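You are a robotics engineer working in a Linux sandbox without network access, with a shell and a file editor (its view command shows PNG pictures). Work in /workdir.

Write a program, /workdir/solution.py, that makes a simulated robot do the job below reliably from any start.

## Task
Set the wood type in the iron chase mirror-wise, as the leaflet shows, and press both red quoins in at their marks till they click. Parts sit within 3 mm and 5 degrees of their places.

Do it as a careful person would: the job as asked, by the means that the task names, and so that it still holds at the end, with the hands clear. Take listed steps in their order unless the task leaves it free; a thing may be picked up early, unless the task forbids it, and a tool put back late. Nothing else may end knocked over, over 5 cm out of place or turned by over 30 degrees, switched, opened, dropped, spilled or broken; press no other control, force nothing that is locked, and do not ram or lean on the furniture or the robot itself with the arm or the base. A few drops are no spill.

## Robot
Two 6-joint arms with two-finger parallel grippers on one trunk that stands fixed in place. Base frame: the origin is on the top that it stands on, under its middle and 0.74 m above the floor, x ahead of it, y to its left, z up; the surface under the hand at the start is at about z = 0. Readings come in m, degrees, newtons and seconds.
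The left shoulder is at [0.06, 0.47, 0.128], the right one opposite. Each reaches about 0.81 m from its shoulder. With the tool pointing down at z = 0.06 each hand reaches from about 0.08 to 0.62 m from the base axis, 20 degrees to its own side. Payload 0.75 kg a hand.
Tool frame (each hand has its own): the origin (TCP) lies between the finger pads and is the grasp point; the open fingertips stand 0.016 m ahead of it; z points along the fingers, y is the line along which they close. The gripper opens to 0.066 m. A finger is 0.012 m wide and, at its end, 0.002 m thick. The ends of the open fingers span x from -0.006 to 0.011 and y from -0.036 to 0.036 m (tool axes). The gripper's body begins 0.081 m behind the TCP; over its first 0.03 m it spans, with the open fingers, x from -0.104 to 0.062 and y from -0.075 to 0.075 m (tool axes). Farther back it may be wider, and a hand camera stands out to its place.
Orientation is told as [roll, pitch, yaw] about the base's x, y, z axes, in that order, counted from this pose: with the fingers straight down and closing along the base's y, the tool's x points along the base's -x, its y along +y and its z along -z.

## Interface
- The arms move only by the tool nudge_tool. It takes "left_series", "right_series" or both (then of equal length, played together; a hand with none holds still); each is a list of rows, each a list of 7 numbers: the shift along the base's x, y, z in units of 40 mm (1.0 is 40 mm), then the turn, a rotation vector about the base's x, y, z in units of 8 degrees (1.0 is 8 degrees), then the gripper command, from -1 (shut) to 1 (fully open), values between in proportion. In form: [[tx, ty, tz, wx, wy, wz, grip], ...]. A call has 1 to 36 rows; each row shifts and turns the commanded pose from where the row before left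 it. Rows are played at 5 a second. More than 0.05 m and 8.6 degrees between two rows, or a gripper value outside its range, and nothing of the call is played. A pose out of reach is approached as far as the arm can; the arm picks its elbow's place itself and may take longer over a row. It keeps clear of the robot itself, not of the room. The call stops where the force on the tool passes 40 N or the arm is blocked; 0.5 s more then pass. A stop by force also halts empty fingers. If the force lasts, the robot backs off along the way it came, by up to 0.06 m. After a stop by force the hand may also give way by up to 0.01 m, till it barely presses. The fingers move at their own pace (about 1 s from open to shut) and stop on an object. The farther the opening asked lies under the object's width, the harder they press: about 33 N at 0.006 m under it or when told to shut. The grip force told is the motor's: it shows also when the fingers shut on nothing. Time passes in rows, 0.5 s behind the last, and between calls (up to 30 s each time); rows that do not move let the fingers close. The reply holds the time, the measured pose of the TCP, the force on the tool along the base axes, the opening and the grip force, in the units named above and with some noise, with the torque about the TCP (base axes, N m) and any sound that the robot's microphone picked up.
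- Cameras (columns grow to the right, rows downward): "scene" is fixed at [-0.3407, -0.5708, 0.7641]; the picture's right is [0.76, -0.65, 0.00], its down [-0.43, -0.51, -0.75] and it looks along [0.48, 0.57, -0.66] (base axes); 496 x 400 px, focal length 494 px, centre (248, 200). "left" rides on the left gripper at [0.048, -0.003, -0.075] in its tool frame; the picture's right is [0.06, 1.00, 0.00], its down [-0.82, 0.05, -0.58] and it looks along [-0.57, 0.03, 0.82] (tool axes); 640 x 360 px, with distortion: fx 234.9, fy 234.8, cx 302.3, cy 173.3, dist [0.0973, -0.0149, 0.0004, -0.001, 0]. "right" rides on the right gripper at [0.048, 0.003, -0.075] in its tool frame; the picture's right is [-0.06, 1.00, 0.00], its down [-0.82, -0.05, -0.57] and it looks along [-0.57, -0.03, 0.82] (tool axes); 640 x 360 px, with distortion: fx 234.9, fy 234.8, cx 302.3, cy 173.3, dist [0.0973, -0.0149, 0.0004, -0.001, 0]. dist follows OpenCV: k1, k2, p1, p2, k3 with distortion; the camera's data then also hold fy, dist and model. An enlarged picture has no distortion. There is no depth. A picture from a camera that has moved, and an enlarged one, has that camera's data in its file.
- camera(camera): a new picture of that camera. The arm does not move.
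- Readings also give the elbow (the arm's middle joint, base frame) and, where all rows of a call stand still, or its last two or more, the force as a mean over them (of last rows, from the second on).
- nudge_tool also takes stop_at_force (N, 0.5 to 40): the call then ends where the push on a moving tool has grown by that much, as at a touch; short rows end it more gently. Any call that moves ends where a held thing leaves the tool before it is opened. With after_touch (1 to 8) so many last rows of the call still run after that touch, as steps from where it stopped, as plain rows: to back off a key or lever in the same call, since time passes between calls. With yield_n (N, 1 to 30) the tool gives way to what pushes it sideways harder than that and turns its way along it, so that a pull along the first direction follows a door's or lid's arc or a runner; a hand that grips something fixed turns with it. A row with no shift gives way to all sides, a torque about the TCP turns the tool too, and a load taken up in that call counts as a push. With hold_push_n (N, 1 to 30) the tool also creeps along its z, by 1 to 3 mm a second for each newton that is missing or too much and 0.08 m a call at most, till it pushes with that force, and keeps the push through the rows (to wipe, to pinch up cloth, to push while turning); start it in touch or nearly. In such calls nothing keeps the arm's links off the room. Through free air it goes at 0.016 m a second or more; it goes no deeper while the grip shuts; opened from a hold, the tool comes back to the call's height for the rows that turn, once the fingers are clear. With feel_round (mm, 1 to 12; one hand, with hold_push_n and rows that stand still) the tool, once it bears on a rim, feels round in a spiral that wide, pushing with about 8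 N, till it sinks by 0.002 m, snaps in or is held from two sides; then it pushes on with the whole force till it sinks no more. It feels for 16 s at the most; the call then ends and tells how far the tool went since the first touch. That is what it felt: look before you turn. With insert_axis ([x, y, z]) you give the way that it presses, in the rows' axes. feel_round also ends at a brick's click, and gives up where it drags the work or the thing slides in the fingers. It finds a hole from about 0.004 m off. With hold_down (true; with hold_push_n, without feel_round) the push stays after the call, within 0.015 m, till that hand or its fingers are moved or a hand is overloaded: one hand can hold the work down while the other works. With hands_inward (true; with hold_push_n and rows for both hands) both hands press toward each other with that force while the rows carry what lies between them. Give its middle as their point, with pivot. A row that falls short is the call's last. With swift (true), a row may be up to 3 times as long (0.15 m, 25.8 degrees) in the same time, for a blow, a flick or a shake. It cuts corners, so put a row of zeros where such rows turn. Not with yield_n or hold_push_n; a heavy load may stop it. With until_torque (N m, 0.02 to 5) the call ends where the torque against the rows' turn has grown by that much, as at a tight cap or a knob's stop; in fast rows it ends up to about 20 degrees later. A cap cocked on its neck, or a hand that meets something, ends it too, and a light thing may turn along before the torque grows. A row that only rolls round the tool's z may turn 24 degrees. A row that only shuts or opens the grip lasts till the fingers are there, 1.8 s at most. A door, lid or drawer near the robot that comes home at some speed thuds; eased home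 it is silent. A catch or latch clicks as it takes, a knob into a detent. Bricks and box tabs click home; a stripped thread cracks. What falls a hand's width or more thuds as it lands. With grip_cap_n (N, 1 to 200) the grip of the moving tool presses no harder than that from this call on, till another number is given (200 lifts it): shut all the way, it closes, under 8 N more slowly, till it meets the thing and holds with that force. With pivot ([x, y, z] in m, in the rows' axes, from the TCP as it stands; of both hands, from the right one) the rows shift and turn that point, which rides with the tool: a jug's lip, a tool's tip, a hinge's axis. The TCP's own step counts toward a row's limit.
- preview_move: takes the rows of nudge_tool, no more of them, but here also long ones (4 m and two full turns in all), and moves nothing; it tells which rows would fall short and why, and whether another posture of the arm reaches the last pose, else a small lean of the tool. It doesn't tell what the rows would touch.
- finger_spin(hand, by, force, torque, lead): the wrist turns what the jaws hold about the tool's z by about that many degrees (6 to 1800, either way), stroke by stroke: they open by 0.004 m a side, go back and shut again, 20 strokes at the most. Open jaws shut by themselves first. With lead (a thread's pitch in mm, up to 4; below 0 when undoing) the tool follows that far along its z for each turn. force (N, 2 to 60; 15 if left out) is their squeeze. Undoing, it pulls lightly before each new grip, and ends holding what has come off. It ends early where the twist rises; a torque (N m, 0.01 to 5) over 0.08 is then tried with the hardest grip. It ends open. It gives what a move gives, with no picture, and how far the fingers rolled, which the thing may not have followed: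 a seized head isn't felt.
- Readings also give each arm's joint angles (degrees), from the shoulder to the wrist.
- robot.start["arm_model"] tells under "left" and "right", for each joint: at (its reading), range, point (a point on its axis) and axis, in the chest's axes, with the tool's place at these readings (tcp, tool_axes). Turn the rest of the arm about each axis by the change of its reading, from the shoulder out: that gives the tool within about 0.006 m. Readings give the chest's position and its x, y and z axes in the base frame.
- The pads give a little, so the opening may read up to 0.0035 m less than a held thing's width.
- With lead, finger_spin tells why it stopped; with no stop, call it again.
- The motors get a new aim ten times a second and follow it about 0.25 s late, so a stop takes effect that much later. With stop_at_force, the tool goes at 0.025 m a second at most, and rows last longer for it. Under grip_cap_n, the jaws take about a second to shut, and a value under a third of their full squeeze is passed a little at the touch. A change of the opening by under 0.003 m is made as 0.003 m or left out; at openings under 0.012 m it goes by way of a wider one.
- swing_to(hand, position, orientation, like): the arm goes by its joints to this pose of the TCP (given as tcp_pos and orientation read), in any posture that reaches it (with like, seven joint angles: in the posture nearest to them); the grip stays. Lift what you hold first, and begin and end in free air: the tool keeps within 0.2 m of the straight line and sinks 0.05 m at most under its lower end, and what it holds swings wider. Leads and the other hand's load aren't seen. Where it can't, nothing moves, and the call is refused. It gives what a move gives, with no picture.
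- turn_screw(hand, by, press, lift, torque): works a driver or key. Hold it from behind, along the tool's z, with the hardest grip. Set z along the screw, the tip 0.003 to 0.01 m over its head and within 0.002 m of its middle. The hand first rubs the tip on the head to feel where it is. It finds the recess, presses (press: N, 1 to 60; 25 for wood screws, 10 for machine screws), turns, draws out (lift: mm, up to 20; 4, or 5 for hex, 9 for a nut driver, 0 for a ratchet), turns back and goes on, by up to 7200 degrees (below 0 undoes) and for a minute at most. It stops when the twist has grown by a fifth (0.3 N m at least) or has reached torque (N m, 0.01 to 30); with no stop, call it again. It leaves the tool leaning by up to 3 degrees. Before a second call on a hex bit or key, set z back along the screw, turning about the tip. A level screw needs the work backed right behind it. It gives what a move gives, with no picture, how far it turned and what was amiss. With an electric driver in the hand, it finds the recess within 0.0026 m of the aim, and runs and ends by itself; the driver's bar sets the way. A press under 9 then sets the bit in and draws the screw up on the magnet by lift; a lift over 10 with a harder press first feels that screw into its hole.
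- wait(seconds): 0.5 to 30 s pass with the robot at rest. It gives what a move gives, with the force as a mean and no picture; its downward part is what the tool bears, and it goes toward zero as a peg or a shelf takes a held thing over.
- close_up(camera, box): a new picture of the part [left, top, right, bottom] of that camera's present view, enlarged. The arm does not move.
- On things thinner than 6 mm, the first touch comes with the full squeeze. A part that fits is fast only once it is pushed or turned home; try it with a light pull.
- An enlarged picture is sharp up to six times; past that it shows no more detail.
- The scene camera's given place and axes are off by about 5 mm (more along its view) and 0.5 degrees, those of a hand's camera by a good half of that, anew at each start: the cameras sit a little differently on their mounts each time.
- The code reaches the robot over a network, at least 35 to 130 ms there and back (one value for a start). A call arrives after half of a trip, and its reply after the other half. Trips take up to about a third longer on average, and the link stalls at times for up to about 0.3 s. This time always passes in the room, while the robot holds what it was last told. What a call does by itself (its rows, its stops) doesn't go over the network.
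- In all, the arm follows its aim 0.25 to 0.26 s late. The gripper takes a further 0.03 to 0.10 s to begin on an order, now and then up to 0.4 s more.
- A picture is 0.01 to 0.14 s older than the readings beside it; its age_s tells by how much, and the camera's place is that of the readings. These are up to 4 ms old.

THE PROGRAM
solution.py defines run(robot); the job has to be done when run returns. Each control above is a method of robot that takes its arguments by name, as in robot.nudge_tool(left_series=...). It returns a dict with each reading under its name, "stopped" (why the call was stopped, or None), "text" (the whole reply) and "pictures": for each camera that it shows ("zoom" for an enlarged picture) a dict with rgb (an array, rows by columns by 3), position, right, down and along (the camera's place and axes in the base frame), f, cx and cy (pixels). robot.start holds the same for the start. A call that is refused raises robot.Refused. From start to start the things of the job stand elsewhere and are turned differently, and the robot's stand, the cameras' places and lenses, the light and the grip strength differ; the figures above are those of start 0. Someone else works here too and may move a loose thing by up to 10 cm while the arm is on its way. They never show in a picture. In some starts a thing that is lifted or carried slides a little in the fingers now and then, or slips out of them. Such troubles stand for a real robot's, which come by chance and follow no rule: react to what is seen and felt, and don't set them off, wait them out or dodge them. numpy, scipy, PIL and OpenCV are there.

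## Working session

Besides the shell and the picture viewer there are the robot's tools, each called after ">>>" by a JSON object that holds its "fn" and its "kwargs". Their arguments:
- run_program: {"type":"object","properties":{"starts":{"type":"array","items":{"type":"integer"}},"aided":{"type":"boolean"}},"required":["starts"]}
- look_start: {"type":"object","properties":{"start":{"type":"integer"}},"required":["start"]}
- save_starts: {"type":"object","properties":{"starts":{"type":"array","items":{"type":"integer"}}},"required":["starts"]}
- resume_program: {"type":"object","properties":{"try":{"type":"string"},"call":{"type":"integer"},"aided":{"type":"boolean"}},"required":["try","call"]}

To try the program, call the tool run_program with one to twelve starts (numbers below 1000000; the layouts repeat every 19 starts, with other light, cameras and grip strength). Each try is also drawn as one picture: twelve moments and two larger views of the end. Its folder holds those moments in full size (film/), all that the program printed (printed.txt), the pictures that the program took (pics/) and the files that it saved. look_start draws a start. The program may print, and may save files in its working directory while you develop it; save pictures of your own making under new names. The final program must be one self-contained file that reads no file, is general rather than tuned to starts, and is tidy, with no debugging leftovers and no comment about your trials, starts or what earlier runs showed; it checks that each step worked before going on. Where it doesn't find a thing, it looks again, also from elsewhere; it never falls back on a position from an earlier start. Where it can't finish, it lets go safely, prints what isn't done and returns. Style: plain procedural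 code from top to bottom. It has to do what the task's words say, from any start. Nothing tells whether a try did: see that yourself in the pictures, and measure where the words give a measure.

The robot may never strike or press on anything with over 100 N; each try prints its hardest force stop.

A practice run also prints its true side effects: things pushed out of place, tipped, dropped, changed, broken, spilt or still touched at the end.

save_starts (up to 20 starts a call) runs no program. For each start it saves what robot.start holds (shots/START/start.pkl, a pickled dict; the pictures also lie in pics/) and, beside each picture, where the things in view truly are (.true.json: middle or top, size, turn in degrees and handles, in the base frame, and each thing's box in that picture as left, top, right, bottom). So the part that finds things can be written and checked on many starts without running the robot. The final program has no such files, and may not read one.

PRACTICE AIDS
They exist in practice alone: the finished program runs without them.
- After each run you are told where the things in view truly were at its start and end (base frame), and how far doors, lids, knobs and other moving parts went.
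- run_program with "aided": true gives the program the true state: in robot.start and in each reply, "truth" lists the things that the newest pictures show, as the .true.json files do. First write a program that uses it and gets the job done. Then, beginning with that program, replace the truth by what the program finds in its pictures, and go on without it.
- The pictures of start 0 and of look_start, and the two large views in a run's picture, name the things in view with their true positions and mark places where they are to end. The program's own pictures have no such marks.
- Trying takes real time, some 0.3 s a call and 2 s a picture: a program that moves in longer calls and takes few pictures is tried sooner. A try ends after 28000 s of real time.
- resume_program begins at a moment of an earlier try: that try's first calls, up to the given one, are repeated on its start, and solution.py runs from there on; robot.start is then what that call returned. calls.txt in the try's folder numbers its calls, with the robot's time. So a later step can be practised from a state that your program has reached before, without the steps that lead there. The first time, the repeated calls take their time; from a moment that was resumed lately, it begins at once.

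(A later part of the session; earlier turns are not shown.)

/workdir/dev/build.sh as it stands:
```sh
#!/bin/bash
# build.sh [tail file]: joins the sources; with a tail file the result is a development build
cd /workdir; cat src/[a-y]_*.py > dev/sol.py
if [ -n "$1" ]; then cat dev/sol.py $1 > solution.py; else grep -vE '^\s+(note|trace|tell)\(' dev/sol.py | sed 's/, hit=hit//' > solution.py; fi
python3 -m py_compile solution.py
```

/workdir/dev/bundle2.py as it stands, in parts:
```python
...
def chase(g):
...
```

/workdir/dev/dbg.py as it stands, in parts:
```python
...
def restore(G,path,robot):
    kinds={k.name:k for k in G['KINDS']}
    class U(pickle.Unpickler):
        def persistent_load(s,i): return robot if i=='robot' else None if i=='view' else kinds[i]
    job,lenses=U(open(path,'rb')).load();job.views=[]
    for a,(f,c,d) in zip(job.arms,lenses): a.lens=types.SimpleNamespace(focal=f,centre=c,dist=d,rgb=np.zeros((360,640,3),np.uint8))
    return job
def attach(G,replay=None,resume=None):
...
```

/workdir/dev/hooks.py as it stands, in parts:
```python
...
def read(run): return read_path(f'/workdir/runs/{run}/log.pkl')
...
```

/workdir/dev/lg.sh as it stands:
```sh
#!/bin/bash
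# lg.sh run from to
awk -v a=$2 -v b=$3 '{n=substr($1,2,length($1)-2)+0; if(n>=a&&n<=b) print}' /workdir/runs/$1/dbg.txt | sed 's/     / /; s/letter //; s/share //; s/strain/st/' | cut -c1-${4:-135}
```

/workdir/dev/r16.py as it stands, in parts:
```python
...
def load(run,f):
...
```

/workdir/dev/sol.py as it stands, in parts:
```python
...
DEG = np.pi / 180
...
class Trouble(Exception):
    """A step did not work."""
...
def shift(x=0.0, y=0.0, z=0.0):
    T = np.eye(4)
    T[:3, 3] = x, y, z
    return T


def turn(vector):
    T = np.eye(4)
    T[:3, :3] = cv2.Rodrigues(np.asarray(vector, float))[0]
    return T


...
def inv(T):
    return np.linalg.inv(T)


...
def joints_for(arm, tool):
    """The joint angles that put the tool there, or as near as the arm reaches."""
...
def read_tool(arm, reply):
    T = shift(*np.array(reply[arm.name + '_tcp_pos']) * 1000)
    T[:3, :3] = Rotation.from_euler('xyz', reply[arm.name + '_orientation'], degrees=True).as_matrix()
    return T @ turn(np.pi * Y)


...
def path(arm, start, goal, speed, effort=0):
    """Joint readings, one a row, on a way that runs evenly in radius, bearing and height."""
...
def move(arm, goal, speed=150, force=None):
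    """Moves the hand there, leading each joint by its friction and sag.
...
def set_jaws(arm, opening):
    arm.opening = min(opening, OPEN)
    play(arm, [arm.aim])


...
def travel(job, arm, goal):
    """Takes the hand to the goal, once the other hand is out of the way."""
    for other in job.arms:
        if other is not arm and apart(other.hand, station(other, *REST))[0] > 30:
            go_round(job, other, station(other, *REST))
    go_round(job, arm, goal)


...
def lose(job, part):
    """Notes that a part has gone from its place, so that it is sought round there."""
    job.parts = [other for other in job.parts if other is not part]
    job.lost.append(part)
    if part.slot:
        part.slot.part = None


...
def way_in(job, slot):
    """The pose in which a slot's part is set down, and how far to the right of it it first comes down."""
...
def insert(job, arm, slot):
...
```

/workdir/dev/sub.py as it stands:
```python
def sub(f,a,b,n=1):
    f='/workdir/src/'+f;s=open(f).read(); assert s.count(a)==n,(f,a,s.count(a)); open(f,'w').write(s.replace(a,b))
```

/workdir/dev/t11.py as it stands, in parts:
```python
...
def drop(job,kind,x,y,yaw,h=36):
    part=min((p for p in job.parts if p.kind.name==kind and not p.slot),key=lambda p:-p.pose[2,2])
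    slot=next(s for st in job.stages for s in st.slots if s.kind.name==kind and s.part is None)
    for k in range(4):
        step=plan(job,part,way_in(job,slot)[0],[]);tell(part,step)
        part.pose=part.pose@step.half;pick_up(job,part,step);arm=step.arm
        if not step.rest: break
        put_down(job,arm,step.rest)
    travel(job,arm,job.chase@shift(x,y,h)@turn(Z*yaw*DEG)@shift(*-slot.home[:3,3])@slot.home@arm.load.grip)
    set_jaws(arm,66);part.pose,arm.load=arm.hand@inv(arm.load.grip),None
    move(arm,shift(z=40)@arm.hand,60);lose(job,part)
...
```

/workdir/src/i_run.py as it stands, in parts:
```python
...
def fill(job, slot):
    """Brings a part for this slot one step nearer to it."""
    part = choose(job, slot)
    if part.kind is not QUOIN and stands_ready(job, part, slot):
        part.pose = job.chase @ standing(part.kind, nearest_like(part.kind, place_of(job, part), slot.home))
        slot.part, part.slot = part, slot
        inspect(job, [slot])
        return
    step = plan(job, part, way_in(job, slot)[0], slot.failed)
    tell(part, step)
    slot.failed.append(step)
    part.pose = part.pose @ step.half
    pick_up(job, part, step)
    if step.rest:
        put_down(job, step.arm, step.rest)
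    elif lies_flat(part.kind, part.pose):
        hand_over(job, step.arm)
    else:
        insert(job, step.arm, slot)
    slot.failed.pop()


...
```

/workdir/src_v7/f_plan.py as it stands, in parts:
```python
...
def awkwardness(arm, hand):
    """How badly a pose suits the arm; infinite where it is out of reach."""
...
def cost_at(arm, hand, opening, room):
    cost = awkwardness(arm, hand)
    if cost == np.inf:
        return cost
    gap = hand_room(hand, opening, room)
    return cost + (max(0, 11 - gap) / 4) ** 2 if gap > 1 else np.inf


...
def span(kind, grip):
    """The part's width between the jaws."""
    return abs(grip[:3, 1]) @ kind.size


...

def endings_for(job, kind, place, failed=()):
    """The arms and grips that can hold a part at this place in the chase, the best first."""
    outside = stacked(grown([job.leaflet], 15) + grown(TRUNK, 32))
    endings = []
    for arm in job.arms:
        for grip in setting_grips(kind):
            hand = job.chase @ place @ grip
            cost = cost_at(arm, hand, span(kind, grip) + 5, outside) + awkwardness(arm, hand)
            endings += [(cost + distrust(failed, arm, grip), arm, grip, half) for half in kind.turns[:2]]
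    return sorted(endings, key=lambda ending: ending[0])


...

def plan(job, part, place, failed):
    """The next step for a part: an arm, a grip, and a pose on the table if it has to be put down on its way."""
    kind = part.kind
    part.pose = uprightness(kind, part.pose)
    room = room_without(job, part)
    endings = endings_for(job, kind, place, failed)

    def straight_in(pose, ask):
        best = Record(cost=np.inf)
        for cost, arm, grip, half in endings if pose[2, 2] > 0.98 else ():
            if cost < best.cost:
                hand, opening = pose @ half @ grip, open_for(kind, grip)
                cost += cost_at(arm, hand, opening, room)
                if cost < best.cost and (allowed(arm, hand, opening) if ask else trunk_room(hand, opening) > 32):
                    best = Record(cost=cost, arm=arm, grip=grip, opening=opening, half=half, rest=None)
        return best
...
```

```bash
cd /workdir; cat > dev/r19.py <<'EOF'
import sys;sys.path.insert(0,'/workdir/dev')
import hooks,numpy as np
run=sys.argv[1];L=hooks.read(run);base=int(open(f'/workdir/runs/{run}/dbg.txt').read().split('\n')[0].split(']')[0][1:])
first=[n for n in range(1,len(L)) if L[n][0]!='preview_move'][0]-1
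np.set_printoptions(suppress=True,precision=2,linewidth=200)
for n in range(int(sys.argv[2]),int(sys.argv[3])+1):
    name,k,r=L[n-base+first]
    if name=='nudge_tool':
        a='left' if 'left_series' in k else 'right';rows=np.array(k[a+'_series'])
        print(n,a,len(rows),'sum',rows[:,:3].sum(0)*40,'first',rows[0,:3]*40,'last',rows[-1,:3]*40,'| tcp',np.array(r[a+'_tcp_pos'])*1000,r[a+'_joint angles'],r[a+'_wrist_force'])
    else: print(n,name)
EOF
python3 dev/r19.py 041_start4054 768 790;python3 dev/r19.py 041_start4054 874 892; ls runs/041_start4054/fit | grep -E "07[67]"
```

```text
768 right 9 sum [-70.91  81.45 -27.66] first [ 2.19  3.36 -7.75] last [-0.16 -0.47 10.68] | tcp [229.8  43.7  75.5] [71.2, 48.1, 0.0, 43.9, 1.3, 94.3, -108.7] [5.0, 14.8, 1.0]
769 close_up
770 camera
771 right 5 sum [ -0.51   1.53 -16.42] first [2.06 1.47 3.57] last [  0.14   0.43 -10.64] | tcp [227.8  43.6  65.8] [71.3, 46.7, 0.0, 48.2, 1.6, 90.2, -108.3] [-2.3, -6.3, -2.3]
772 right 6 sum [  2.59   0.47 -16.52] first [  1.72  -0.38 -10.76] last [0. 0. 0.] | tcp [229.3  45.9  60.9] [71.2, 47.9, 0.0, 46.9, 1.6, 90.5, -108.3] [-5.3, -15.2, -0.7]
773 right 5 sum [ 3.39 -0.49 20.39] first [ 1.    0.95 22.41] last [0. 0. 0.] | tcp [233.9  46.9  68.3] [70.8, 47.9, 0.0, 45.5, 1.7, 91.4, -108.7] [-0.6, -0.5, -2.4]
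774 right 9 sum [  0.74  -3.31 -37.69] first [  0.97   0.4  -14.93] last [0. 0. 0.] | tcp [234.3  45.8  59.3] [70.8, 47.7, 0.0, 47.6, 1.5, 89.4, -108.7] [2.0, 7.0, 16.3]
775 right 7 sum [ 0.4   7.45 41.86] first [ 2.51  6.27 39.04] last [0. 0. 0.] | tcp [234.4  47.9  67.2] [70.8, 47.5, 0.0, 46.4, 1.6, 90.2, -108.7] [-1.4, -4.9, -4.3]
776 right 10 sum [ 0.17 -1.94 23.68] first [1.1  1.2  8.29] last [-0.26 -0.75  9.9 ] | tcp [235.   49.5 100.4] [70.8, 48.0, 0.0, 39.1, 1.6, 97.0, -109.0] [-2.1, -3.4, -2.3]
777 right 5 sum [ -7.7   -3.27 -16.86] first [-0.72  0.65 12.52] last [  0.22   0.67 -10.7 ] | tcp [226.9  44.3  80.7] [71.5, 47.5, 0.0, 43.9, 1.3, 94.6, -108.4] [2.0, 5.8, -1.0]
778 close_up
779 camera
780 right 6 sum [  1.72   0.49 -16.11] first [  2.18  -0.52 -15.49] last [ 0.82  2.41 14.42] | tcp [227.1  44.4  62.2] [71.3, 49.3, 0.0, 44.2, 1.8, 93.6, -107.2] [3.3, 9.6, 0.6]
781 right 5 sum [-0.01  0.02  0.97] first [-0.47 -0.28  8.54] last [  0.12   0.34 -10.8 ] | tcp [228.7  44.7  67.6] [71.1, 48.8, 0.0, 44.0, 1.9, 93.8, -107.3] [-3.9, -9.3, -2.9]
782 right 5 sum [-1.29  0.3  -0.58] first [-0.34 -0.3   7.19] last [ 0.23  0.69 -5.62] | tcp [228.1  44.3  65.4] [71.1, 48.8, 0.0, 44.5, 2.0, 93.4, -107.3] [-2.9, -8.7, -3.1]
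783 right 6 sum [ -0.8   -2.27 -20.25] first [ -0.2   -2.62 -14.33] last [0. 0. 0.] | tcp [227.8  43.3  56.8] [71.2, 48.9, 0.0, 46.0, 2.0, 92.1, -107.4] [1.5, 2.7, 3.4]
784 right 6 sum [7.03 1.44 2.61] first [2.81 0.17 0.86] last [0. 0. 0.] | tcp [230.7  45.6  58.6] [70.9, 49.9, 0.0, 43.7, 2.0, 93.4, -107.7] [-6.3, -16.4, -1.1]
785 right 7 sum [  1.41  -3.14 -16.24] first [-1.94 -0.97 -2.71] last [0. 0. 0.] | tcp [230.   45.4  50.3] [71.0, 49.9, 0.0, 45.3, 2.1, 91.6, -108.0] [0.3, 9.0, 16.0]
786 right 9 sum [-4.23 10.34  5.71] first [-3.59  3.51  5.31] last [0. 0. 0.] | tcp [230.8  47.1  51.3] [71.0, 51.3, 0.0, 42.5, 2.0, 93.7, -108.3] [-10.0, -29.4, 5.0]
787 right 11 sum [ 2.2  -5.47 15.5 ] first [ 0.71 -1.68 24.6 ] last [0. 0. 0.] | tcp [230.8  43.8  49. ] [70.2, 43.6, 0.0, 57.1, 3.8, 80.4, -109.0] [0.7, 4.9, 5.7]
788 right 7 sum [-2.83  2.77  1.44] first [-2.82  0.69  4.46] last [0. 0. 0.] | tcp [230.8  43.6  48.9] [70.2, 43.3, 0.0, 57.7, 3.9, 79.7, -109.0] [2.9, 6.0, 3.5]
789 right 10 sum [  0.35 -11.48 -30.24] first [ -0.78  -4.19 -20.38] last [0. 0. 0.] | tcp [230.7  43.8  48.8] [70.2, 43.5, 0.0, 57.4, 3.9, 80.1, -109.0] [-2.3, -0.3, 13.5]
790 right 9 sum [-1.67 -1.09 -5.94] first [-1.07  0.9  -0.07] last [0. 0. 0.] | tcp [230.6  43.8  48.8] [70.2, 43.6, 0.0, 57.2, 3.9, 80.2, -109.0] [0.7, 3.1, 19.1]
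874 close_up
875 camera
876 right 6 sum [ -0.25   1.45 -16.36] first [ 1.76  1.58 16.65] last [  0.15   0.44 -10.6 ] | tcp [225.2  44.   66.3] [71.4, 46.8, 0.0, 48.0, 2.0, 90.5, -108.1] [0.9, 2.5, -0.1]
877 right 6 sum [  0.84  -2.45 -20.  ] first [  0.53  -2.87 -14.22] last [0. 0. 0.] | tcp [224.4  44.4  59.3] [71.4, 47.4, 0.0, 48.3, 2.3, 90.0, -108.2] [-1.6, -4.0, 1.4]
878 right 6 sum [ 4.86  3.18 17.02] first [ 0.73  3.2  16.74] last [0. 0. 0.] | tcp [229.   47.1  66. ] [71.1, 47.4, 0.0, 47.0, 2.3, 90.3, -108.5] [1.3, 6.0, 1.1]
879 right 9 sum [  0.82  -4.54 -30.82] first [ -0.72  -0.72 -11.56] last [0. 0. 0.] | tcp [229.1  46.6  60.1] [71.0, 46.9, 0.0, 48.8, 2.4, 88.5, -108.6] [0.1, 7.2, 20.0]
880 right 7 sum [-2.26  8.37 41.98] first [-0.14  7.2  39.14] last [0. 0. 0.] | tcp [230.1  47.9  63.5] [70.9, 46.8, 0.0, 48.4, 2.5, 88.6, -108.7] [-0.4, 3.0, -4.1]
881 right 10 sum [ 1.04 -2.58 19.2 ] first [2.08 0.68 3.76] last [-0.44 -1.27 -8.78] | tcp [230.8  49.1  98.7] [70.8, 46.4, 0.0, 42.5, 2.6, 94.5, -109.1] [-2.3, -5.7, -2.0]
882 right 5 sum [ -6.42  -3.06 -10.98] first [-0.69 -0.09 -9.3 ] last [ 0.66  1.98 14.26] | tcp [225.5  45.   80.1] [71.5, 47.6, 0.0, 43.9, 1.9, 94.4, -108.4] [4.3, 11.3, 1.1]
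883 close_up
884 camera
885 right 6 sum [ -1.23   0.87 -16.22] first [  1.09   0.87 -11.47] last [ 0.79  2.38 13.7 ] | tcp [223.3  44.9  65.7] [71.5, 48.0, 0.0, 45.9, 2.5, 92.4, -107.2] [3.1, 10.3, 1.7]
886 right 5 sum [ 1.9  -1.33 -0.2 ] first [  1.08  -0.67 -10.23] last [-0.06 -0.18 10.66] | tcp [224.9  44.2  66.9] [71.4, 48.3, 0.0, 45.3, 2.2, 93.1, -106.9] [2.5, 7.0, -0.1]
887 right 5 sum [-1.    0.99 -0.59] first [-0.83 -0.91 -4.84] last [0.55 1.63 6.08] | tcp [225.   43.9  64.9] [71.4, 48.3, 0.0, 45.6, 2.2, 92.8, -107.1] [2.3, 9.6, 1.3]
888 right 6 sum [ -0.84  -2.   -18.25] first [  0.01  -2.57 -11.52] last [0. 0. 0.] | tcp [224.6  43.2  59.9] [71.4, 48.3, 0.0, 46.6, 2.2, 92.0, -107.1] [-1.1, -6.0, 1.2]
889 right 6 sum [7.11 1.75 0.53] first [3.   0.43 2.3 ] last [0. 0. 0.] | tcp [227.7  45.1  58.9] [71.2, 49.1, 0.0, 45.1, 2.2, 92.4, -107.4] [-6.5, -15.5, -1.5]
890 right 7 sum [  1.38  -3.73 -16.32] first [-1.65 -2.04 -2.75] last [0. 0. 0.] | tcp [226.7  43.5  47.9] [71.1, 49.1, 0.0, 47.2, 2.4, 90.6, -107.3] [-1.6, -0.1, 7.5]
891 right 9 sum [-4.09 10.35  5.87] first [-3.45  1.77  3.42] last [0. 0. 0.] | tcp [226.8  47.2  48. ] [71.2, 50.8, 0.0, 44.2, 2.5, 92.4, -107.3] [-8.0, -24.6, -0.7]
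892 right 11 sum [ 2.17 -5.28 15.38] first [ 0.07 -1.33 21.62] last [0. 0. 0.] | tcp [227.1  43.9  45.2] [70.5, 42.9, 0.0, 59.2, 4.1, 78.2, -108.2] [4.3, 14.5, -0.1]
0761_identify.jpg
0763_second.jpg
0767_grip.jpg
0769_grip.jpg
0770_chase.jpg
0778_grip.jpg
0779_chase.jpg
```

```bash
cd /workdir; cat > dev/r20.py <<'EOF'
import sys,glob;sys.path.insert(0,'/workdir/dev')
import hooks,dbg,numpy as np,sol as S
np.set_printoptions(suppress=True,precision=2,linewidth=200)
for run in sys.argv[1:]:
    for f in sorted(glob.glob(f'/workdir/runs/{run}/jobs/*.pkl'))[-12:]:
        job=dbg.restore(vars(S),f,None);print(run,f[-8:],job.arms[1].lag[6:],job.arms[0].lag[6:])
EOF
python3 dev/r20.py 041_start4054 037_start4035; grep -n "quoin" runs/037_start4035/dbg.txt | grep cost
```

```text
041_start4054 0555.pkl [0.11 0.48 0.38 0.09 0.1  0.09 0.2  0.09 0.1 ] [0.12 0.52 0.38 0.08 0.09 0.13 0.19 0.13 0.1 ]
041_start4054 0580.pkl [0.11 0.48 0.37 0.09 0.1  0.09 0.2  0.09 0.1 ] [0.12 0.52 0.38 0.08 0.09 0.13 0.19 0.13 0.1 ]
041_start4054 0623.pkl [0.11 0.48 0.37 0.09 0.09 0.09 0.2  0.09 0.1 ] [0.11 0.51 0.37 0.08 0.08 0.13 0.19 0.13 0.1 ]
041_start4054 0639.pkl [0.11 0.47 0.37 0.09 0.09 0.09 0.2  0.09 0.1 ] [0.11 0.52 0.38 0.08 0.08 0.13 0.19 0.12 0.1 ]
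041_start4054 0677.pkl [0.11 0.47 0.37 0.09 0.09 0.09 0.2  0.09 0.1 ] [0.11 0.51 0.37 0.08 0.09 0.13 0.19 0.13 0.1 ]
041_start4054 0686.pkl [0.11 0.47 0.37 0.09 0.09 0.09 0.2  0.09 0.1 ] [0.11 0.51 0.38 0.08 0.09 0.13 0.19 0.13 0.1 ]
041_start4054 0744.pkl [0.11 0.46 0.37 0.08 0.09 0.09 0.2  0.09 0.1 ] [0.11 0.52 0.38 0.08 0.09 0.12 0.18 0.12 0.1 ]
041_start4054 0805.pkl [0.1  0.46 0.37 0.08 0.09 0.08 0.2  0.09 0.1 ] [0.11 0.52 0.38 0.08 0.09 0.12 0.18 0.12 0.1 ]
041_start4054 0827.pkl [0.1  0.46 0.37 0.08 0.09 0.08 0.2  0.09 0.1 ] [0.12 0.51 0.38 0.08 0.09 0.12 0.19 0.11 0.1 ]
041_start4054 0861.pkl [0.1  0.46 0.37 0.08 0.09 0.08 0.2  0.09 0.1 ] [0.12 0.51 0.38 0.07 0.09 0.12 0.19 0.12 0.1 ]
041_start4054 0898.pkl [0.1  0.47 0.36 0.08 0.09 0.08 0.2  0.09 0.1 ] [0.12 0.51 0.38 0.07 0.09 0.12 0.19 0.11 0.1 ]
041_start4054 0928.pkl [0.1  0.47 0.36 0.08 0.09 0.08 0.2  0.09 0.1 ] [0.12 0.51 0.37 0.07 0.09 0.12 0.19 0.12 0.1 ]
037_start4035 0562.pkl [0.1  0.48 0.37 0.11 0.11 0.09 0.19 0.12 0.1 ] [0.14 0.51 0.35 0.08 0.1  0.12 0.19 0.11 0.1 ]
037_start4035 0602.pkl [0.1  0.48 0.37 0.11 0.11 0.09 0.19 0.12 0.1 ] [0.14 0.53 0.35 0.07 0.1  0.12 0.19 0.11 0.1 ]
037_start4035 0604.pkl [0.1  0.48 0.37 0.11 0.11 0.09 0.19 0.12 0.1 ] [0.14 0.53 0.35 0.07 0.1  0.12 0.19 0.11 0.1 ]
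037_start4035 0629.pkl [0.1  0.49 0.37 0.1  0.11 0.09 0.19 0.12 0.1 ] [0.14 0.53 0.35 0.07 0.1  0.12 0.19 0.11 0.1 ]
037_start4035 0639.pkl [0.1  0.49 0.37 0.11 0.11 0.09 0.19 0.12 0.1 ] [0.14 0.53 0.35 0.07 0.1  0.12 0.19 0.11 0.1 ]
037_start4035 0641.pkl [0.1  0.49 0.37 0.11 0.11 0.09 0.19 0.12 0.1 ] [0.13 0.53 0.35 0.07 0.1  0.12 0.19 0.11 0.1 ]
037_start4035 0661.pkl [0.1  0.5  0.37 0.1  0.11 0.09 0.19 0.12 0.1 ] [0.13 0.53 0.35 0.07 0.1  0.12 0.19 0.11 0.1 ]
037_start4035 0680.pkl [0.09 0.5  0.37 0.1  0.11 0.09 0.19 0.12 0.1 ] [0.14 0.54 0.35 0.07 0.1  0.12 0.19 0.11 0.1 ]
037_start4035 0697.pkl [0.09 0.5  0.37 0.1  0.11 0.09 0.19 0.12 0.1 ] [0.14 0.54 0.35 0.07 0.1  0.13 0.19 0.11 0.1 ]
037_start4035 0716.pkl [0.1  0.5  0.37 0.1  0.11 0.08 0.19 0.12 0.1 ] [0.14 0.54 0.35 0.07 0.1  0.12 0.19 0.11 0.1 ]
037_start4035 0743.pkl [0.1  0.5  0.37 0.1  0.11 0.08 0.19 0.12 0.1 ] [0.14 0.54 0.35 0.07 0.1  0.12 0.19 0.11 0.1 ]
037_start4035 0770.pkl [0.1  0.49 0.37 0.1  0.11 0.08 0.19 0.12 0.1 ] [0.13 0.54 0.35 0.07 0.1  0.12 0.19 0.11 0.1 ]
247:[641] quoin 401.2 -33.9 8.2 -69.4 67.4 70.3 right cost 38.8 grip 0.0 0.0 11.0 69.6 -68.9 -68.9 via 47.7 -243.9 8.0 5.6 89.9 -5.6 t 1636
252:[661] quoin 481.3 102.7 8.2 11.3 88.8 -12.1 left cost 39.4 grip 0.0 0.0 11.0 142.1 0.0 -110.5 via 278.0 184.6 8.0 11.3 89.5 -11.3 t 1671
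257:[680] quoin 277.2 184.7 8.0 11.3 89.5 -11.3 left cost 12.7 grip 0.0 0.0 11.0 81.7 -0.0 -160.4 via 418.0 346.8 0.0 0.0 0.0 98.3 t 1704
262:[697] quoin 47.7 -244.2 8.0 5.6 89.9 -5.6 right cost 12.7 grip 0.0 0.0 11.0 81.7 -0.0 -160.4 via 256.4 -254.7 0.0 0.0 0.0 -50.0 t 1734
267:[716] quoin 255.6 -254.5 0.0 0.0 0.0 -50.0 right cost 0.0 grip 0.0 0.0 14.0 0.0 0.0 0.0  t 1766
279:[743] quoin 417.1 346.4 0.0 0.0 0.0 98.3 left cost 0.0 grip 0.0 0.0 14.0 0.0 0.0 0.0  t 1817
```

```bash
cd /workdir; cat > dev/r21.py <<'EOF'
import sys;sys.path.insert(0,'/workdir/dev')
import hooks,dbg,numpy as np,sol as S
run=sys.argv[1];L=hooks.read(run);base=int(open(f'/workdir/runs/{run}/dbg.txt').read().split('\n')[0].split(']')[0][1:])
first=[n for n in range(1,len(L)) if L[n][0]!='preview_move'][0]-1
if base>400 and first>=0 and L[1][0]!='nudge_tool' or 1: off=first-base if len(L)<base+300 and 0 else None
job=dbg.restore(vars(S),f'/workdir/runs/{run}/jobs/{sys.argv[2]}.pkl',None)
off=int(sys.argv[5]) if len(sys.argv)>5 else first-base
np.set_printoptions(suppress=True,precision=2,linewidth=200)
arm=job.arms[1];aim=arm.aim.copy()
for n in range(job.n+1,int(sys.argv[4])+1):
    name,k,r=L[n+off]
    if name=='nudge_tool' and 'right_series' in k:
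        Q=[]
        for row in k['right_series']:
            aim=S.shift(*aim[:3,3]+np.array(row[:3])*40)@S.turn(np.array(row[3:6])*8*S.DEG)@S.shift(*-aim[:3,3])@aim;Q.append(S.joints_for(arm,aim)/S.DEG)
        q=S.joints_for(arm,S.read_tool(arm,r))/S.DEG
        if n>=int(sys.argv[3]): print(n,'q',q,'aim-q',Q[-1]-q,'sh',np.array(Q)[:,1],'el',np.array(Q)[:,2], r['right_joint angles'][1:4:2])
EOF
python3 dev/r21.py 041_start4054 0744 768 787; python3 dev/r21.py 037_start4035 0716 728 737 0
```

```text
768 q [  71.21   48.07   43.86    1.36   94.33 -108.72] aim-q [ 0.25 -2.3  -0.31 -0.02  0.28  0.36] sh [28.96 32.09 35.39 38.91 42.75 47.09 47.09 47.09 45.77] el [69.4  65.25 60.72 55.69 49.96 43.17 43.17 43.17 43.55] [48.1, 43.9]
771 q [  71.28   46.67   48.27    1.7    90.14 -108.21] aim-q [ 0.11 -1.19 -1.07  0.11  0.41 -0.04] sh [45.63 44.16 44.16 44.16 45.48] el [43.1  47.57 47.57 47.57 47.19] [46.7, 48.2]
772 q [  71.2    47.88   46.95    1.73   90.47 -108.3 ] aim-q [-0.04 -0.4  -0.28  0.06 -0.25 -0.26] sh [46.8  47.14 47.49 47.49 47.49 47.49] el [46.84 46.77 46.67 46.67 46.67 46.67] [47.9, 46.9]
773 q [  70.76   47.93   45.42    1.76   91.47 -108.68] aim-q [ 0.07 -2.76  1.6  -0.05 -1.19 -0.18] sh [45.38 45.16 45.16 45.16 45.16] el [46.24 47.02 47.02 47.02 47.02] [47.9, 45.5]
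774 q [  70.78   47.64   47.67    1.5    89.31 -108.7 ] aim-q [-0.06  0.75  0.67 -0.   -0.66  0.05] sh [48.01 48.04 48.15 48.22 48.3  48.39 48.39 48.39 48.39] el [44.65 45.44 46.21 46.95 47.66 48.34 48.34 48.34 48.34] [47.7, 47.6]
775 q [  70.81   47.52   46.36    1.57   90.24 -108.62] aim-q [ 0.08 -2.38 -0.11  0.04 -0.38 -0.2 ] sh [45.36 45.29 45.21 45.14 45.14 45.14 45.14] el [46.37 46.33 46.29 46.25 46.25 46.25 46.25] [47.5, 46.4]
776 q [  70.78   47.96   39.18    1.67   96.92 -108.96] aim-q [ 0.05 -1.81  0.68 -0.09 -0.51 -0.11] sh [45.01 44.91 44.84 44.8  44.92 46.2  47.39 47.39 47.39 46.15] el [44.89 44.11 43.3  42.43 41.51 40.52 39.46 39.46 39.46 39.86] [48.0, 39.1]
777 q [  71.51   47.63   43.69    1.38   94.72 -108.29] aim-q [ 0.05 -1.8   0.06 -0.04 -0.36 -0.06] sh [45.11 44.48 44.48 44.48 45.82] el [39.36 44.14 44.14 44.14 43.75] [47.5, 43.9]
780 q [  71.31   49.3    44.16    1.87   93.7  -107.2 ] aim-q [-0.19 -2.01 -0.01  0.23 -0.31 -0.12] sh [48.01 48.3  48.64 48.64 48.64 47.29] el [42.71 43.64 44.48 44.48 44.48 44.15] [49.3, 44.2]
781 q [  71.12   48.9    43.85    2.     93.94 -107.36] aim-q [ 0.   -1.73  0.33  0.14 -0.55 -0.13] sh [46.29 45.84 45.84 45.84 47.18] el [44.34 44.54 44.54 44.54 44.17] [48.8, 44.0]
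782 q [  71.16   48.74   44.57    2.01   93.37 -107.24] aim-q [ 0.13 -1.59 -0.25  0.03 -0.11 -0.13] sh [46.42 46.37 46.37 46.37 47.15] el [44.19 44.7  44.7  44.7  44.33] [48.8, 44.5]
783 q [  71.15   48.97   45.82    2.02   92.22 -107.31] aim-q [ 0.15 -0.29 -0.37  0.    0.1  -0.08] sh [48.4  48.54 48.68 48.68 48.68 48.68] el [44.82 45.14 45.45 45.45 45.45 45.45] [48.9, 46.0]
784 q [  70.95   49.87   43.76    2.     93.29 -107.67] aim-q [-0.26 -0.71  0.23 -0.07 -0.57 -0.23] sh [48.64 48.9  49.16 49.16 49.16 49.16] el [45.33 44.67 43.99 43.99 43.99 43.99] [49.9, 43.7]
785 q [  70.97   49.88   45.33    2.1    91.66 -107.9 ] aim-q [-0.48 -0.16  0.77 -0.34 -0.77  0.19] sh [49.46 49.51 49.63 49.72 49.72 49.72 49.72] el [44.01 44.73 45.43 46.1  46.1  46.1  46.1 ] [49.9, 45.3]
786 q [  70.96   51.27   42.54    2.07   93.69 -108.18] aim-q [ 0.16 -0.34  0.08  0.08 -1.8   0.5 ] sh [49.78 50.01 50.24 50.47 50.7  50.94 50.94 50.94 50.94] el [44.95 44.49 44.03 43.57 43.1  42.62 42.62 42.62 42.62] [51.3, 42.5]
787 q [  70.19   43.66   57.02    3.91   80.41 -108.99] aim-q [-0.15 -2.87  1.43  0.21 -2.24  0.27] sh [48.38 47.08 45.87 44.74 43.68 42.67 41.71 40.79 40.79 40.79 40.79] el [42.69 45.33 47.81 50.14 52.35 54.47 56.5  58.45 58.45 58.45 58.45] [43.6, 57.1]
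730 q [  71.27   46.55   48.16    2.34   90.37 -108.16] aim-q [ 0.   -1.31 -0.58 -0.08 -0.17  0.01] sh [44.84 44.33 43.93 43.93 43.93 45.24] el [43.22 45.69 47.95 47.95 47.95 47.58] [46.5, 48.2]
731 q [  71.27   46.62   47.8     2.25   90.62 -108.13] aim-q [ 0.15 -1.32 -0.24 -0.22 -0.28 -0.09] sh [46.34 46.59 46.59 46.59 45.29] el [47.36 47.19 47.19 47.19 47.56] [46.6, 47.8]
732 q [  71.32   47.19   48.04    2.13   90.51 -108.13] aim-q [ 0.1  -1.87 -0.41 -0.09 -0.4  -0.11] sh [46.42 46.61 46.61 46.61 45.31] el [47.79 47.97 47.97 47.97 47.63] [47.2, 48.0]
733 q [  71.29   47.12   47.53    2.25   90.39 -108.13] aim-q [ 0.09 -1.84  0.   -0.09 -0.2  -0.11] sh [44.36 43.98 43.98 43.98 45.28] el [47.38 47.33 47.33 47.33 47.53] [47.1, 47.6]
734 q [  71.3    47.05   48.62    2.09   89.53 -108.15] aim-q [ 0.12 -2.77  0.16 -0.06 -0.38 -0.02] sh [44.34 44.27 44.28 44.28 44.28 44.28] el [47.55 48.17 48.78 48.78 48.78 48.78] [47.0, 48.7]
735 q [  71.13   47.36   48.2     2.12   89.46 -108.51] aim-q [-0.15 -0.32 -0.56  0.02 -0.16 -0.02] sh [46.78 47.04 47.04 47.04 47.04] el [47.9  47.65 47.65 47.65 47.65] [47.3, 48.3]
736 q [  71.15   47.68   49.63    2.23   88.06 -108.48] aim-q [-0.34 -0.01  0.04 -0.39 -0.46  0.17] sh [47.09 47.27 47.47 47.67 47.67 47.67 47.67] el [48.21 48.71 49.2  49.67 49.67 49.67 49.67] [47.6, 49.8]
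737 q [  71.24   49.05   47.33    2.26   89.52 -108.46] aim-q [ 0.17 -0.3  -0.91  0.02 -1.01  0.13] sh [47.64 47.86 48.07 48.3  48.52 48.75 48.75 48.75 48.75] el [49.02 48.51 48.   47.48 46.95 46.42 46.42 46.42 46.42] [49.0, 47.5]
```

```bash
cd /workdir; python3 - <<'EOF'
import sys; sys.path.insert(0,'dev')
from sub import sub
sub('f_plan.py','''def endings_for(job, kind, place, failed=()):
    """The arms and grips that can hold a part at this place in the chase, the best first."""''','''def endings_for(job, kind, place, tilt=0, failed=()):
    """The arms and grips that can hold a part at this place in the chase, also when tilted; the best first."""''')
sub('f_plan.py','''            hand = job.chase @ place @ grip
            cost = cost_at(arm, hand, span(kind, grip) + 5, outside) + awkwardness(arm, hand)
''','''            cost = (cost_at(arm, job.chase @ place @ grip, span(kind, grip) + 5, outside)
                    + awkwardness(arm, job.chase @ turn(-X * tilt) @ place @ grip))
''')
sub('f_plan.py','''def plan(job, part, place, failed):''','''def plan(job, part, endings, failed):''')
sub('f_plan.py','''    endings = endings_for(job, kind, place, failed)

''','''
''')
sub('i_run.py','''    step = plan(job, part, way_in(job, slot)[0], slot.failed)
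''','''    endings = endings_for(job, part.kind, way_in(job, slot)[0], slot.tilt, slot.failed)
    step = plan(job, part, endings, slot.failed)
''')
EOF
sed -i 's/step=plan(job,part,way_in(job,slot)\[0\],\[\])/step=plan(job,part,endings_for(job,part.kind,way_in(job,slot)[0],slot.tilt),[])/' dev/t11.py
cat > dev/r22.py <<'EOF'
import sys,glob;sys.path.insert(0,'/workdir/dev')
import hooks,dbg,numpy as np,sol as S
seen=set()
for f in sorted(glob.glob('/workdir/runs/03[017]_*/jobs')):
    fs=sorted(glob.glob(f+'/*.pkl'));job=dbg.restore(vars(S),fs[-1],None);key=tuple(np.round(job.chase[:2,3]/50).astype(int))
    if key in seen or job.stages[2].slots[0].part is None: continue
    seen.add(key);out=[]
    for slot in [job.stages[0].slots[-1],*job.stages[2].slots,*job.stages[3].slots]:
        E=S.endings_for(job,slot.kind,S.way_in(job,slot)[0],slot.tilt)
        out.append('%s l %.1f r %.1f'%(slot.kind.name[:5],*[min(e[0] for e in E if e[1] is a) for a in job.arms]))
    print(job.chase[:2,3].round(),out)
EOF
echo '{"job":"/workdir/runs/037_start4054/jobs/0492.pkl","solve":true,"drops":[["letter P",-72,-60,70,40],["thick reglet",-60,-5,35,40],["quoin",-62,20,50]]}' > dev/drop.json; dev/build.sh dev/t11.py; python3 dev/r22.py
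```

```text
[292. -49.] ['thin  l 0.6 r 0.0', 'thick l 0.3 r 0.3', 'quoin l 0.1 r 0.1', 'quoin l inf r 0.1']
[284.   2.] ['thin  l 0.0 r 0.0', 'thick l 0.3 r 0.3', 'quoin l 0.1 r 0.9', 'quoin l 0.1 r 0.1']
[ 285. -101.] ['thin  l 2.1 r 0.0', 'thick l 1.5 r 0.3', 'quoin l 0.5 r 0.1', 'quoin l inf r 0.1']
[ 231. -152.] ['thin  l 8.8 r 0.0', 'thick l inf r 0.3', 'quoin l inf r 0.1', 'quoin l inf r 0.1']
[288. 103.] ['thin  l 0.0 r 2.2', 'thick l 0.3 r 4.1', 'quoin l 0.1 r inf', 'quoin l 0.1 r 3.0']
[239.  51.] ['thin  l 0.0 r 0.3', 'thick l 0.3 r 0.4', 'quoin l 0.1 r inf', 'quoin l 0.1 r 0.1']
[290.  54.] ['thin  l 0.0 r 0.6', 'thick l 0.3 r 0.6', 'quoin l 0.1 r inf', 'quoin l 0.1 r 0.1']
```

>>> {"fn": "resume_program", "kwargs": {"try": "037_start4054", "call": 492}}

```text
start 4054: the program ran to its end; ended at 1334 s after 215 calls; force stops 0; side effects: type quoin1 is still touched; picture: runs/042_start4054/film.png
truly, at the start (base frame, m): letter p block middle [0.06, -0.328, 0.012], turned -147.0 degrees; letter o block middle [0.331, 0.422, 0.012], turned 82.0 degrees; letter t block middle [0.085, -0.223, 0.012], turned 150.0 degrees; letter s block middle [0.336, 0.201, 0.012], turned -8.0 degrees; wide spacer middle [0.464, -0.028, 0.008], turned -72.0 degrees; ampersand block middle [0.122, -0.143, 0.012], turned 111.0 degrees; thin reglet middle [0.396, 0.339, 0.008], turned -92.0 degrees; letter p block middle [0.148, 0.372, 0.012], turned 16.0 degrees; letter r block middle [0.48, -0.2, 0.012], turned 143.0 degrees; letter i block middle [0.158, 0.014, 0.012], turned 3.0 degrees; letter n block middle [0.362, -0.237, 0.012], turned -4.0 degrees; letter t block middle [0.445, 0.236, 0.012], turned 148.0 degrees; letter s block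 middle [0.258, -0.256, 0.012], turned 171.0 degrees; narrow spacer middle [0.241, 0.247, 0.008], turned -70.0 degrees; thick reglet middle [0.36, -0.318, 0.008], turned -3.0 degrees; wedge quoin middle [0.494, 0.096, 0.008], turned 75.0 degrees
truly, at the end (base frame, m): letter p block middle [0.325, -0.072, 0.024], turned -90.0 degrees; letter o block middle [0.325, -0.042, 0.024], turned -90.0 degrees; letter t block middle [0.274, 0.031, 0.024], turned -90.0 degrees; letter s block middle [0.325, 0.011, 0.024], turned -90.0 degrees; wide spacer middle [0.325, 0.038, 0.02], turned -90.0 degrees; ampersand block middle [0.325, 0.068, 0.024], turned -90.0 degrees; thin reglet middle [0.3, 0.0, 0.02], turned -90.0 degrees; letter p block middle [0.274, -0.072, 0.024], turned -90.0 degrees; letter r block middle [0.274, -0.043, 0.024], turned -90.0 degrees; letter i block middle [0.274, -0.022, 0.024], turned 90.0 degrees; letter n block middle [0.274, 0.002, 0.024], turned -90.0 degrees; letter t block middle [0.325, -0.014, 0.024], turned -90.0 degrees; letter s block middle [0.274, 0.057, 0.024], turned -90.0 degrees; narrow spacer middle [0.274, 0.078, 0.02], turned -90.0 degrees; thick reglet middle [0.247, 0.0, 0.02], turned 90.0 degrees; wedge quoin middle [0.494, 0.096, 0.008], turned 75.0 degrees
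[565] ['letter P', -72, -60, 70, 40] -> True
[659] ['thick reglet', -60, -5, 35, 40] -> True
[707] Trouble: the right arm was stopped: out of reach
Traceback (most recent call last):
  File "/workdir/dev/dbg.py", line 71, in run
    (G.get('after_resume') or G['set_forme'])(job)
    ~~~~~~~~~~~~~~~~~~~~~~~~~~~~~~~~~~~~~~~~~^^^^^
  File "solution.py", line 2013, in after_resume
    drop(job,*d)
    ~~~~^^^^^^^^
  File "solution.py", line 2000, in drop
    put_down(job,arm,step.rest)
    ~~~~~~~~^^^^^^^^^^^^^^^^^^^
  File "solution.py", line 1533, in put_down
    travel(job, arm, shift(z=HOVER) @ rest.release @ arm.load.grip)
    ~~~~~~^^^^^^^^^^^^^^^^^^^^^^^^^^^^^^^^^^^^^^^^^^^^^^^^^^^^^^^^^
  File "solution.py", line 1228, in travel
    go_round(job, arm, goal)
    ~~~~~~~~^^^^^^^^^^^^^^^^
  File "solution.py", line 1220, in go_round
    move(arm, stop, 120 if arm.load else 200)
    ~~~~^^^^^^^^^^^^^^^^^^^^^^^^^^^^^^^^^^^^^
  File "solution.py", line 269, in move
    play(arm, aims + [aims[-1] if touching else eased])
    ~~~~^^^^^^^^^^^^^^^^^^^^^^^^^^^^^^^^^^^^^^^^^^^^^^^
  File "solution.py", line 228, in play
    raise Trouble('the %s arm was stopped: %s' % (arm.name, reply['stopped'] or 'out of reach'))
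<run_path>.Trouble: the right arm was stopped: out of reach
```

```bash
cd /workdir; dev/lg.sh 042_start4054 520 720 170 | awk '/perch/{n++; if(n>2) next} !/perch/{n=0} {print}' | grep -vE "push|back|chase|place" | cut -c1-170; python3 - <<'EOF'
import sys;sys.path.insert(0,'/workdir/dev')
import hooks
L=hooks.read('042_start4054');print(L[-1][2]['text'][:900]); print(L[-2][2]['text'][:600])
EOF
grep -l "out of reach" runs/0[23]*/printed.txt
```

```text
[522] grip P 0.90 n 276 st 2.2 | moved -2.1 0.0 -0.1 0.2 -0.1 -0.2 | grip 1.5 -0.0 11.2 -0.2 0.3 0.2 w 41.1
[538] perch 520 0.77 3 214.5 -57.0 24.2 0.9 -0.3 -19.0
[538] perch 519 0.77 3 214.5 -57.0 24.2 0.8 -0.3 -19.0
[538] P 214.5 -57.0 24.2 0.9 -0.3 -19.0 right cost 0.0 grip 0.0 0.0 11.0 0.0 0.0 0.0  t 108
[541] identify P 0.87 n 371 st 0.7 | 214.7 -55.2 23.4 0.6 -0.1 -18.9
[543] second P 0.88 n 365 st 0.3 | 214.5 -55.5 23.2 0.5 -0.1 -18.9
[549] grip P 0.93 n 277 st 1.1 | moved -1.4 0.0 -0.2 -0.0 -0.2 -0.2 | grip 1.4 -0.0 11.6 0.0 0.1 0.2 w 41.4
[551] grip P 0.87 n 279 st 0.0 | moved -0.0 0.0 0.0 -0.0 -0.1 0.0 | grip 1.4 -0.1 11.6 0.0 0.2 0.2 w 41.4
[557] low 2.6 0.4 13.6 -0.1 -0.0 0.1
[558] left -1.2 0.4 15.1 -0.1 0.2 -0.0
[559] down -1.0 0.0 0.5 -0.0 0.0 -0.1
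[565] !! ['P', -72, -60, 70, 40] -> True
[609] thick reglet 362.1 -319.3 0.0 0.0 0.1 177.7 right cost 0.3 grip 0.0 0.0 7.5 0.0 0.0 0.0  t 265
[613] identify thick reglet 0.88 n 415 st 1.2 | 360.7 -317.5 -0.6 0.1 0.5 -2.3
[615] second thick reglet 0.89 n 274 st 0.5 | 360.4 -317.3 -1.0 1.0 -0.2 177.8
[619] grip thick reglet 0.93 n 218 st 0.4 | moved -0.9 -0.0 -0.0 -0.1 -0.2 0.0 | grip 0.4 0.0 7.0 0.1 0.0 -0.0 w 11.7
[635] perch 556 0.72 0 205.8 -11.3 30.3 67.4 66.4 72.1
[635] perch 573 0.72 0 205.8 -10.0 30.4 66.1 67.4 70.7
[635] thick reglet 173.5 -20.7 0.2 -0.4 -0.3 103.2 right cost 1.2 grip 0.0 0.0 7.5 0.0 0.0 0.0  t 338
[638] identify thick reglet 0.89 n 370 st 3.2 | 172.9 -21.6 -1.4 1.0 0.6 -76.8
[640] second thick reglet 0.85 n 274 st 0.4 | 172.3 -21.7 -1.4 1.0 0.6 -76.8
[644] grip thick reglet 0.82 n 213 st 1.0 | moved 0.9 0.1 0.1 0.2 0.1 -0.2 | grip -1.5 -0.1 8.1 -0.2 -0.1 0.2 w 11.7
[646] grip thick reglet 0.71 n 214 st 0.6 | moved -0.1 0.2 0.1 0.1 -0.1 0.2 | grip -1.5 -0.3 8.1 -0.2 0.0 0.0 w 11.7
[650] near 8.3 0.1 5.6 0.1 -0.2 -0.0
[651] low 6.8 -0.1 -0.9 0.1 -0.1 0.0
[652] left 0.4 0.9 4.7 0.1 -3.6 0.4
[653] down -0.2 -0.3 -0.2 0.2 0.2 0.1
[659] !! ['thick reglet', -60, -5, 35, 40] -> True
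[671] quoin 401.7 -35.4 8.0 -69.6 68.1 70.4 right cost 38.8 grip 0.0 0.0 11.0 69.3 -69.2 -69.2 via 100.6 -127.1 8.0 100.3 42.4 -100.3 t 422
[676] identify quoin 0.92 n 269 st 1.2 | 399.8 -35.8 6.2 -69.9 68.4 70.7
[678] second quoin 0.94 n 269 st 0.1 | 399.6 -35.7 6.1 -69.9 68.4 70.8
[682] grip quoin 0.91 n 200 st 1.4 | moved -1.6 0.0 -0.0 -0.3 -0.0 -0.2 | grip -0.4 -1.5 11.0 69.4 -69.5 -69.0 w 21.0
[688] grip quoin 0.87 n 200 st 0.0 | moved -0.0 0.0 -0.2 -0.1 0.0 0.0 | grip -0.6 -1.6 10.9 69.5 -69.6 -69.0 w 21.0
[696] quoin 100.9 -128.6 8.0 100.3 42.4 -100.3 right cost 13.4 grip 0.0 0.0 11.0 81.7 -0.0 -160.4 via 160.7 233.9 0.0 0.0 0.0 58.7 t 474
[700] identify quoin 0.94 n 220 st 2.4 | 100.4 -125.8 10.9 100.1 42.5 -100.3
[702] second quoin 0.94 n 220 st 0.2 | 100.4 -125.8 10.5 100.0 42.5 -100.3
[706] grip quoin 0.98 n 171 st 1.1 | moved -1.5 0.1 0.3 0.0 0.3 -0.1 | grip -0.4 0.1 10.2 81.3 -0.0 -160.5 w 42.9
[707] !! Trouble: the right arm was stopped: out of reach
time_s: 1334.4
left_tcp_pos: [0.3474, 0.4416, 0.1689]
left_orientation: [-1.5, -1.4, -3.5]
left_wrist_force: [0.3, 0.3, -0.1]
left_wrist_torque: [0.03, -0.01, 0.02]
left_width: 0.066
left_grip_force: 0.0
left_joint angles: [4.6, -12.9, 0.0, 115.5, 1.5, 76.1, 0.8]
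left_elbow: [0.051, 0.4709, 0.4341]
right_tcp_pos: [0.1094, -0.029, 0.0655]
right_orientation: [-32.2, 16.0, 163.0]
right_wrist_force: [-0.7, -7.8, 1.6]
right_wrist_torque: [-0.02, -0.06, 0.0]
right_width: 0.0429
right_grip_force: 24.9
right_joint angles: [94.3, 11.1, 0.0, 116.6, -46.3, 34.7, -38.6]
right_elbow: [0.0509, -0.354, 0.4109]
right hand out of reach, approached as far as the arm can: row 11 (row 11: the arm would meet the robot's body; short by 0.013 m and 6.0 degrees)
right joints allow a turn about the tool's z of: [0.0, -130.0]
chest position: [-0.0, -0.0002, 0.128]
chest axes: [[1.0, 0.0, 0.0], [0.0, 1.0, 0.0], [0
3.73 times; it has an f, cx and cy of its own
runs/020_start2/printed.txt
runs/022_start3/printed.txt
runs/023_start10/printed.txt
runs/025_start106/printed.txt
runs/028_start106/printed.txt
runs/030_start2010/printed.txt
```

```bash
cd /workdir; cat > dev/t12.py <<'EOF'


import sys; sys.path.insert(0,'/workdir/dev')
import hooks, dbg
_insert=insert;_S=Record(rng=None)
def insert(job,arm,slot):
    slots=[s for st in job.stages for s in st.slots];k=[s is slot for s in slots].index(True)
    if _S.rng is None:
        _S.rng=np.random.default_rng(int(abs(job.chase[0,3])*1000));_S.todo=set(_S.rng.choice(len(slots),4,replace=False).tolist())
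    if k in _S.todo:
        _S.todo.remove(k);part=arm.load.part
        for _ in range(50):
            x,y,yaw,h=_S.rng.uniform((-85,-100,-45,32),(70,100,45,45))
            hand=job.chase@shift(x,y,h)@turn(Z*yaw*DEG)@shift(*-slot.home[:3,3])@slot.home@arm.load.grip
            if awkwardness(arm,hand)<2: break
        travel(job,arm,hand);set_jaws(arm,66);part.pose,arm.load=arm.hand@inv(arm.load.grip),None
        move(arm,shift(z=25)@arm.hand,60);lose(job,part)
        raise Trouble('DROP %s at %.0f %.0f %.0f'%(slot.kind.name,x,y,yaw))
    _insert(job,arm,slot)
dbg.attach(globals())
EOF
dev/build.sh dev/t12.py
```

```text
(no output)
```

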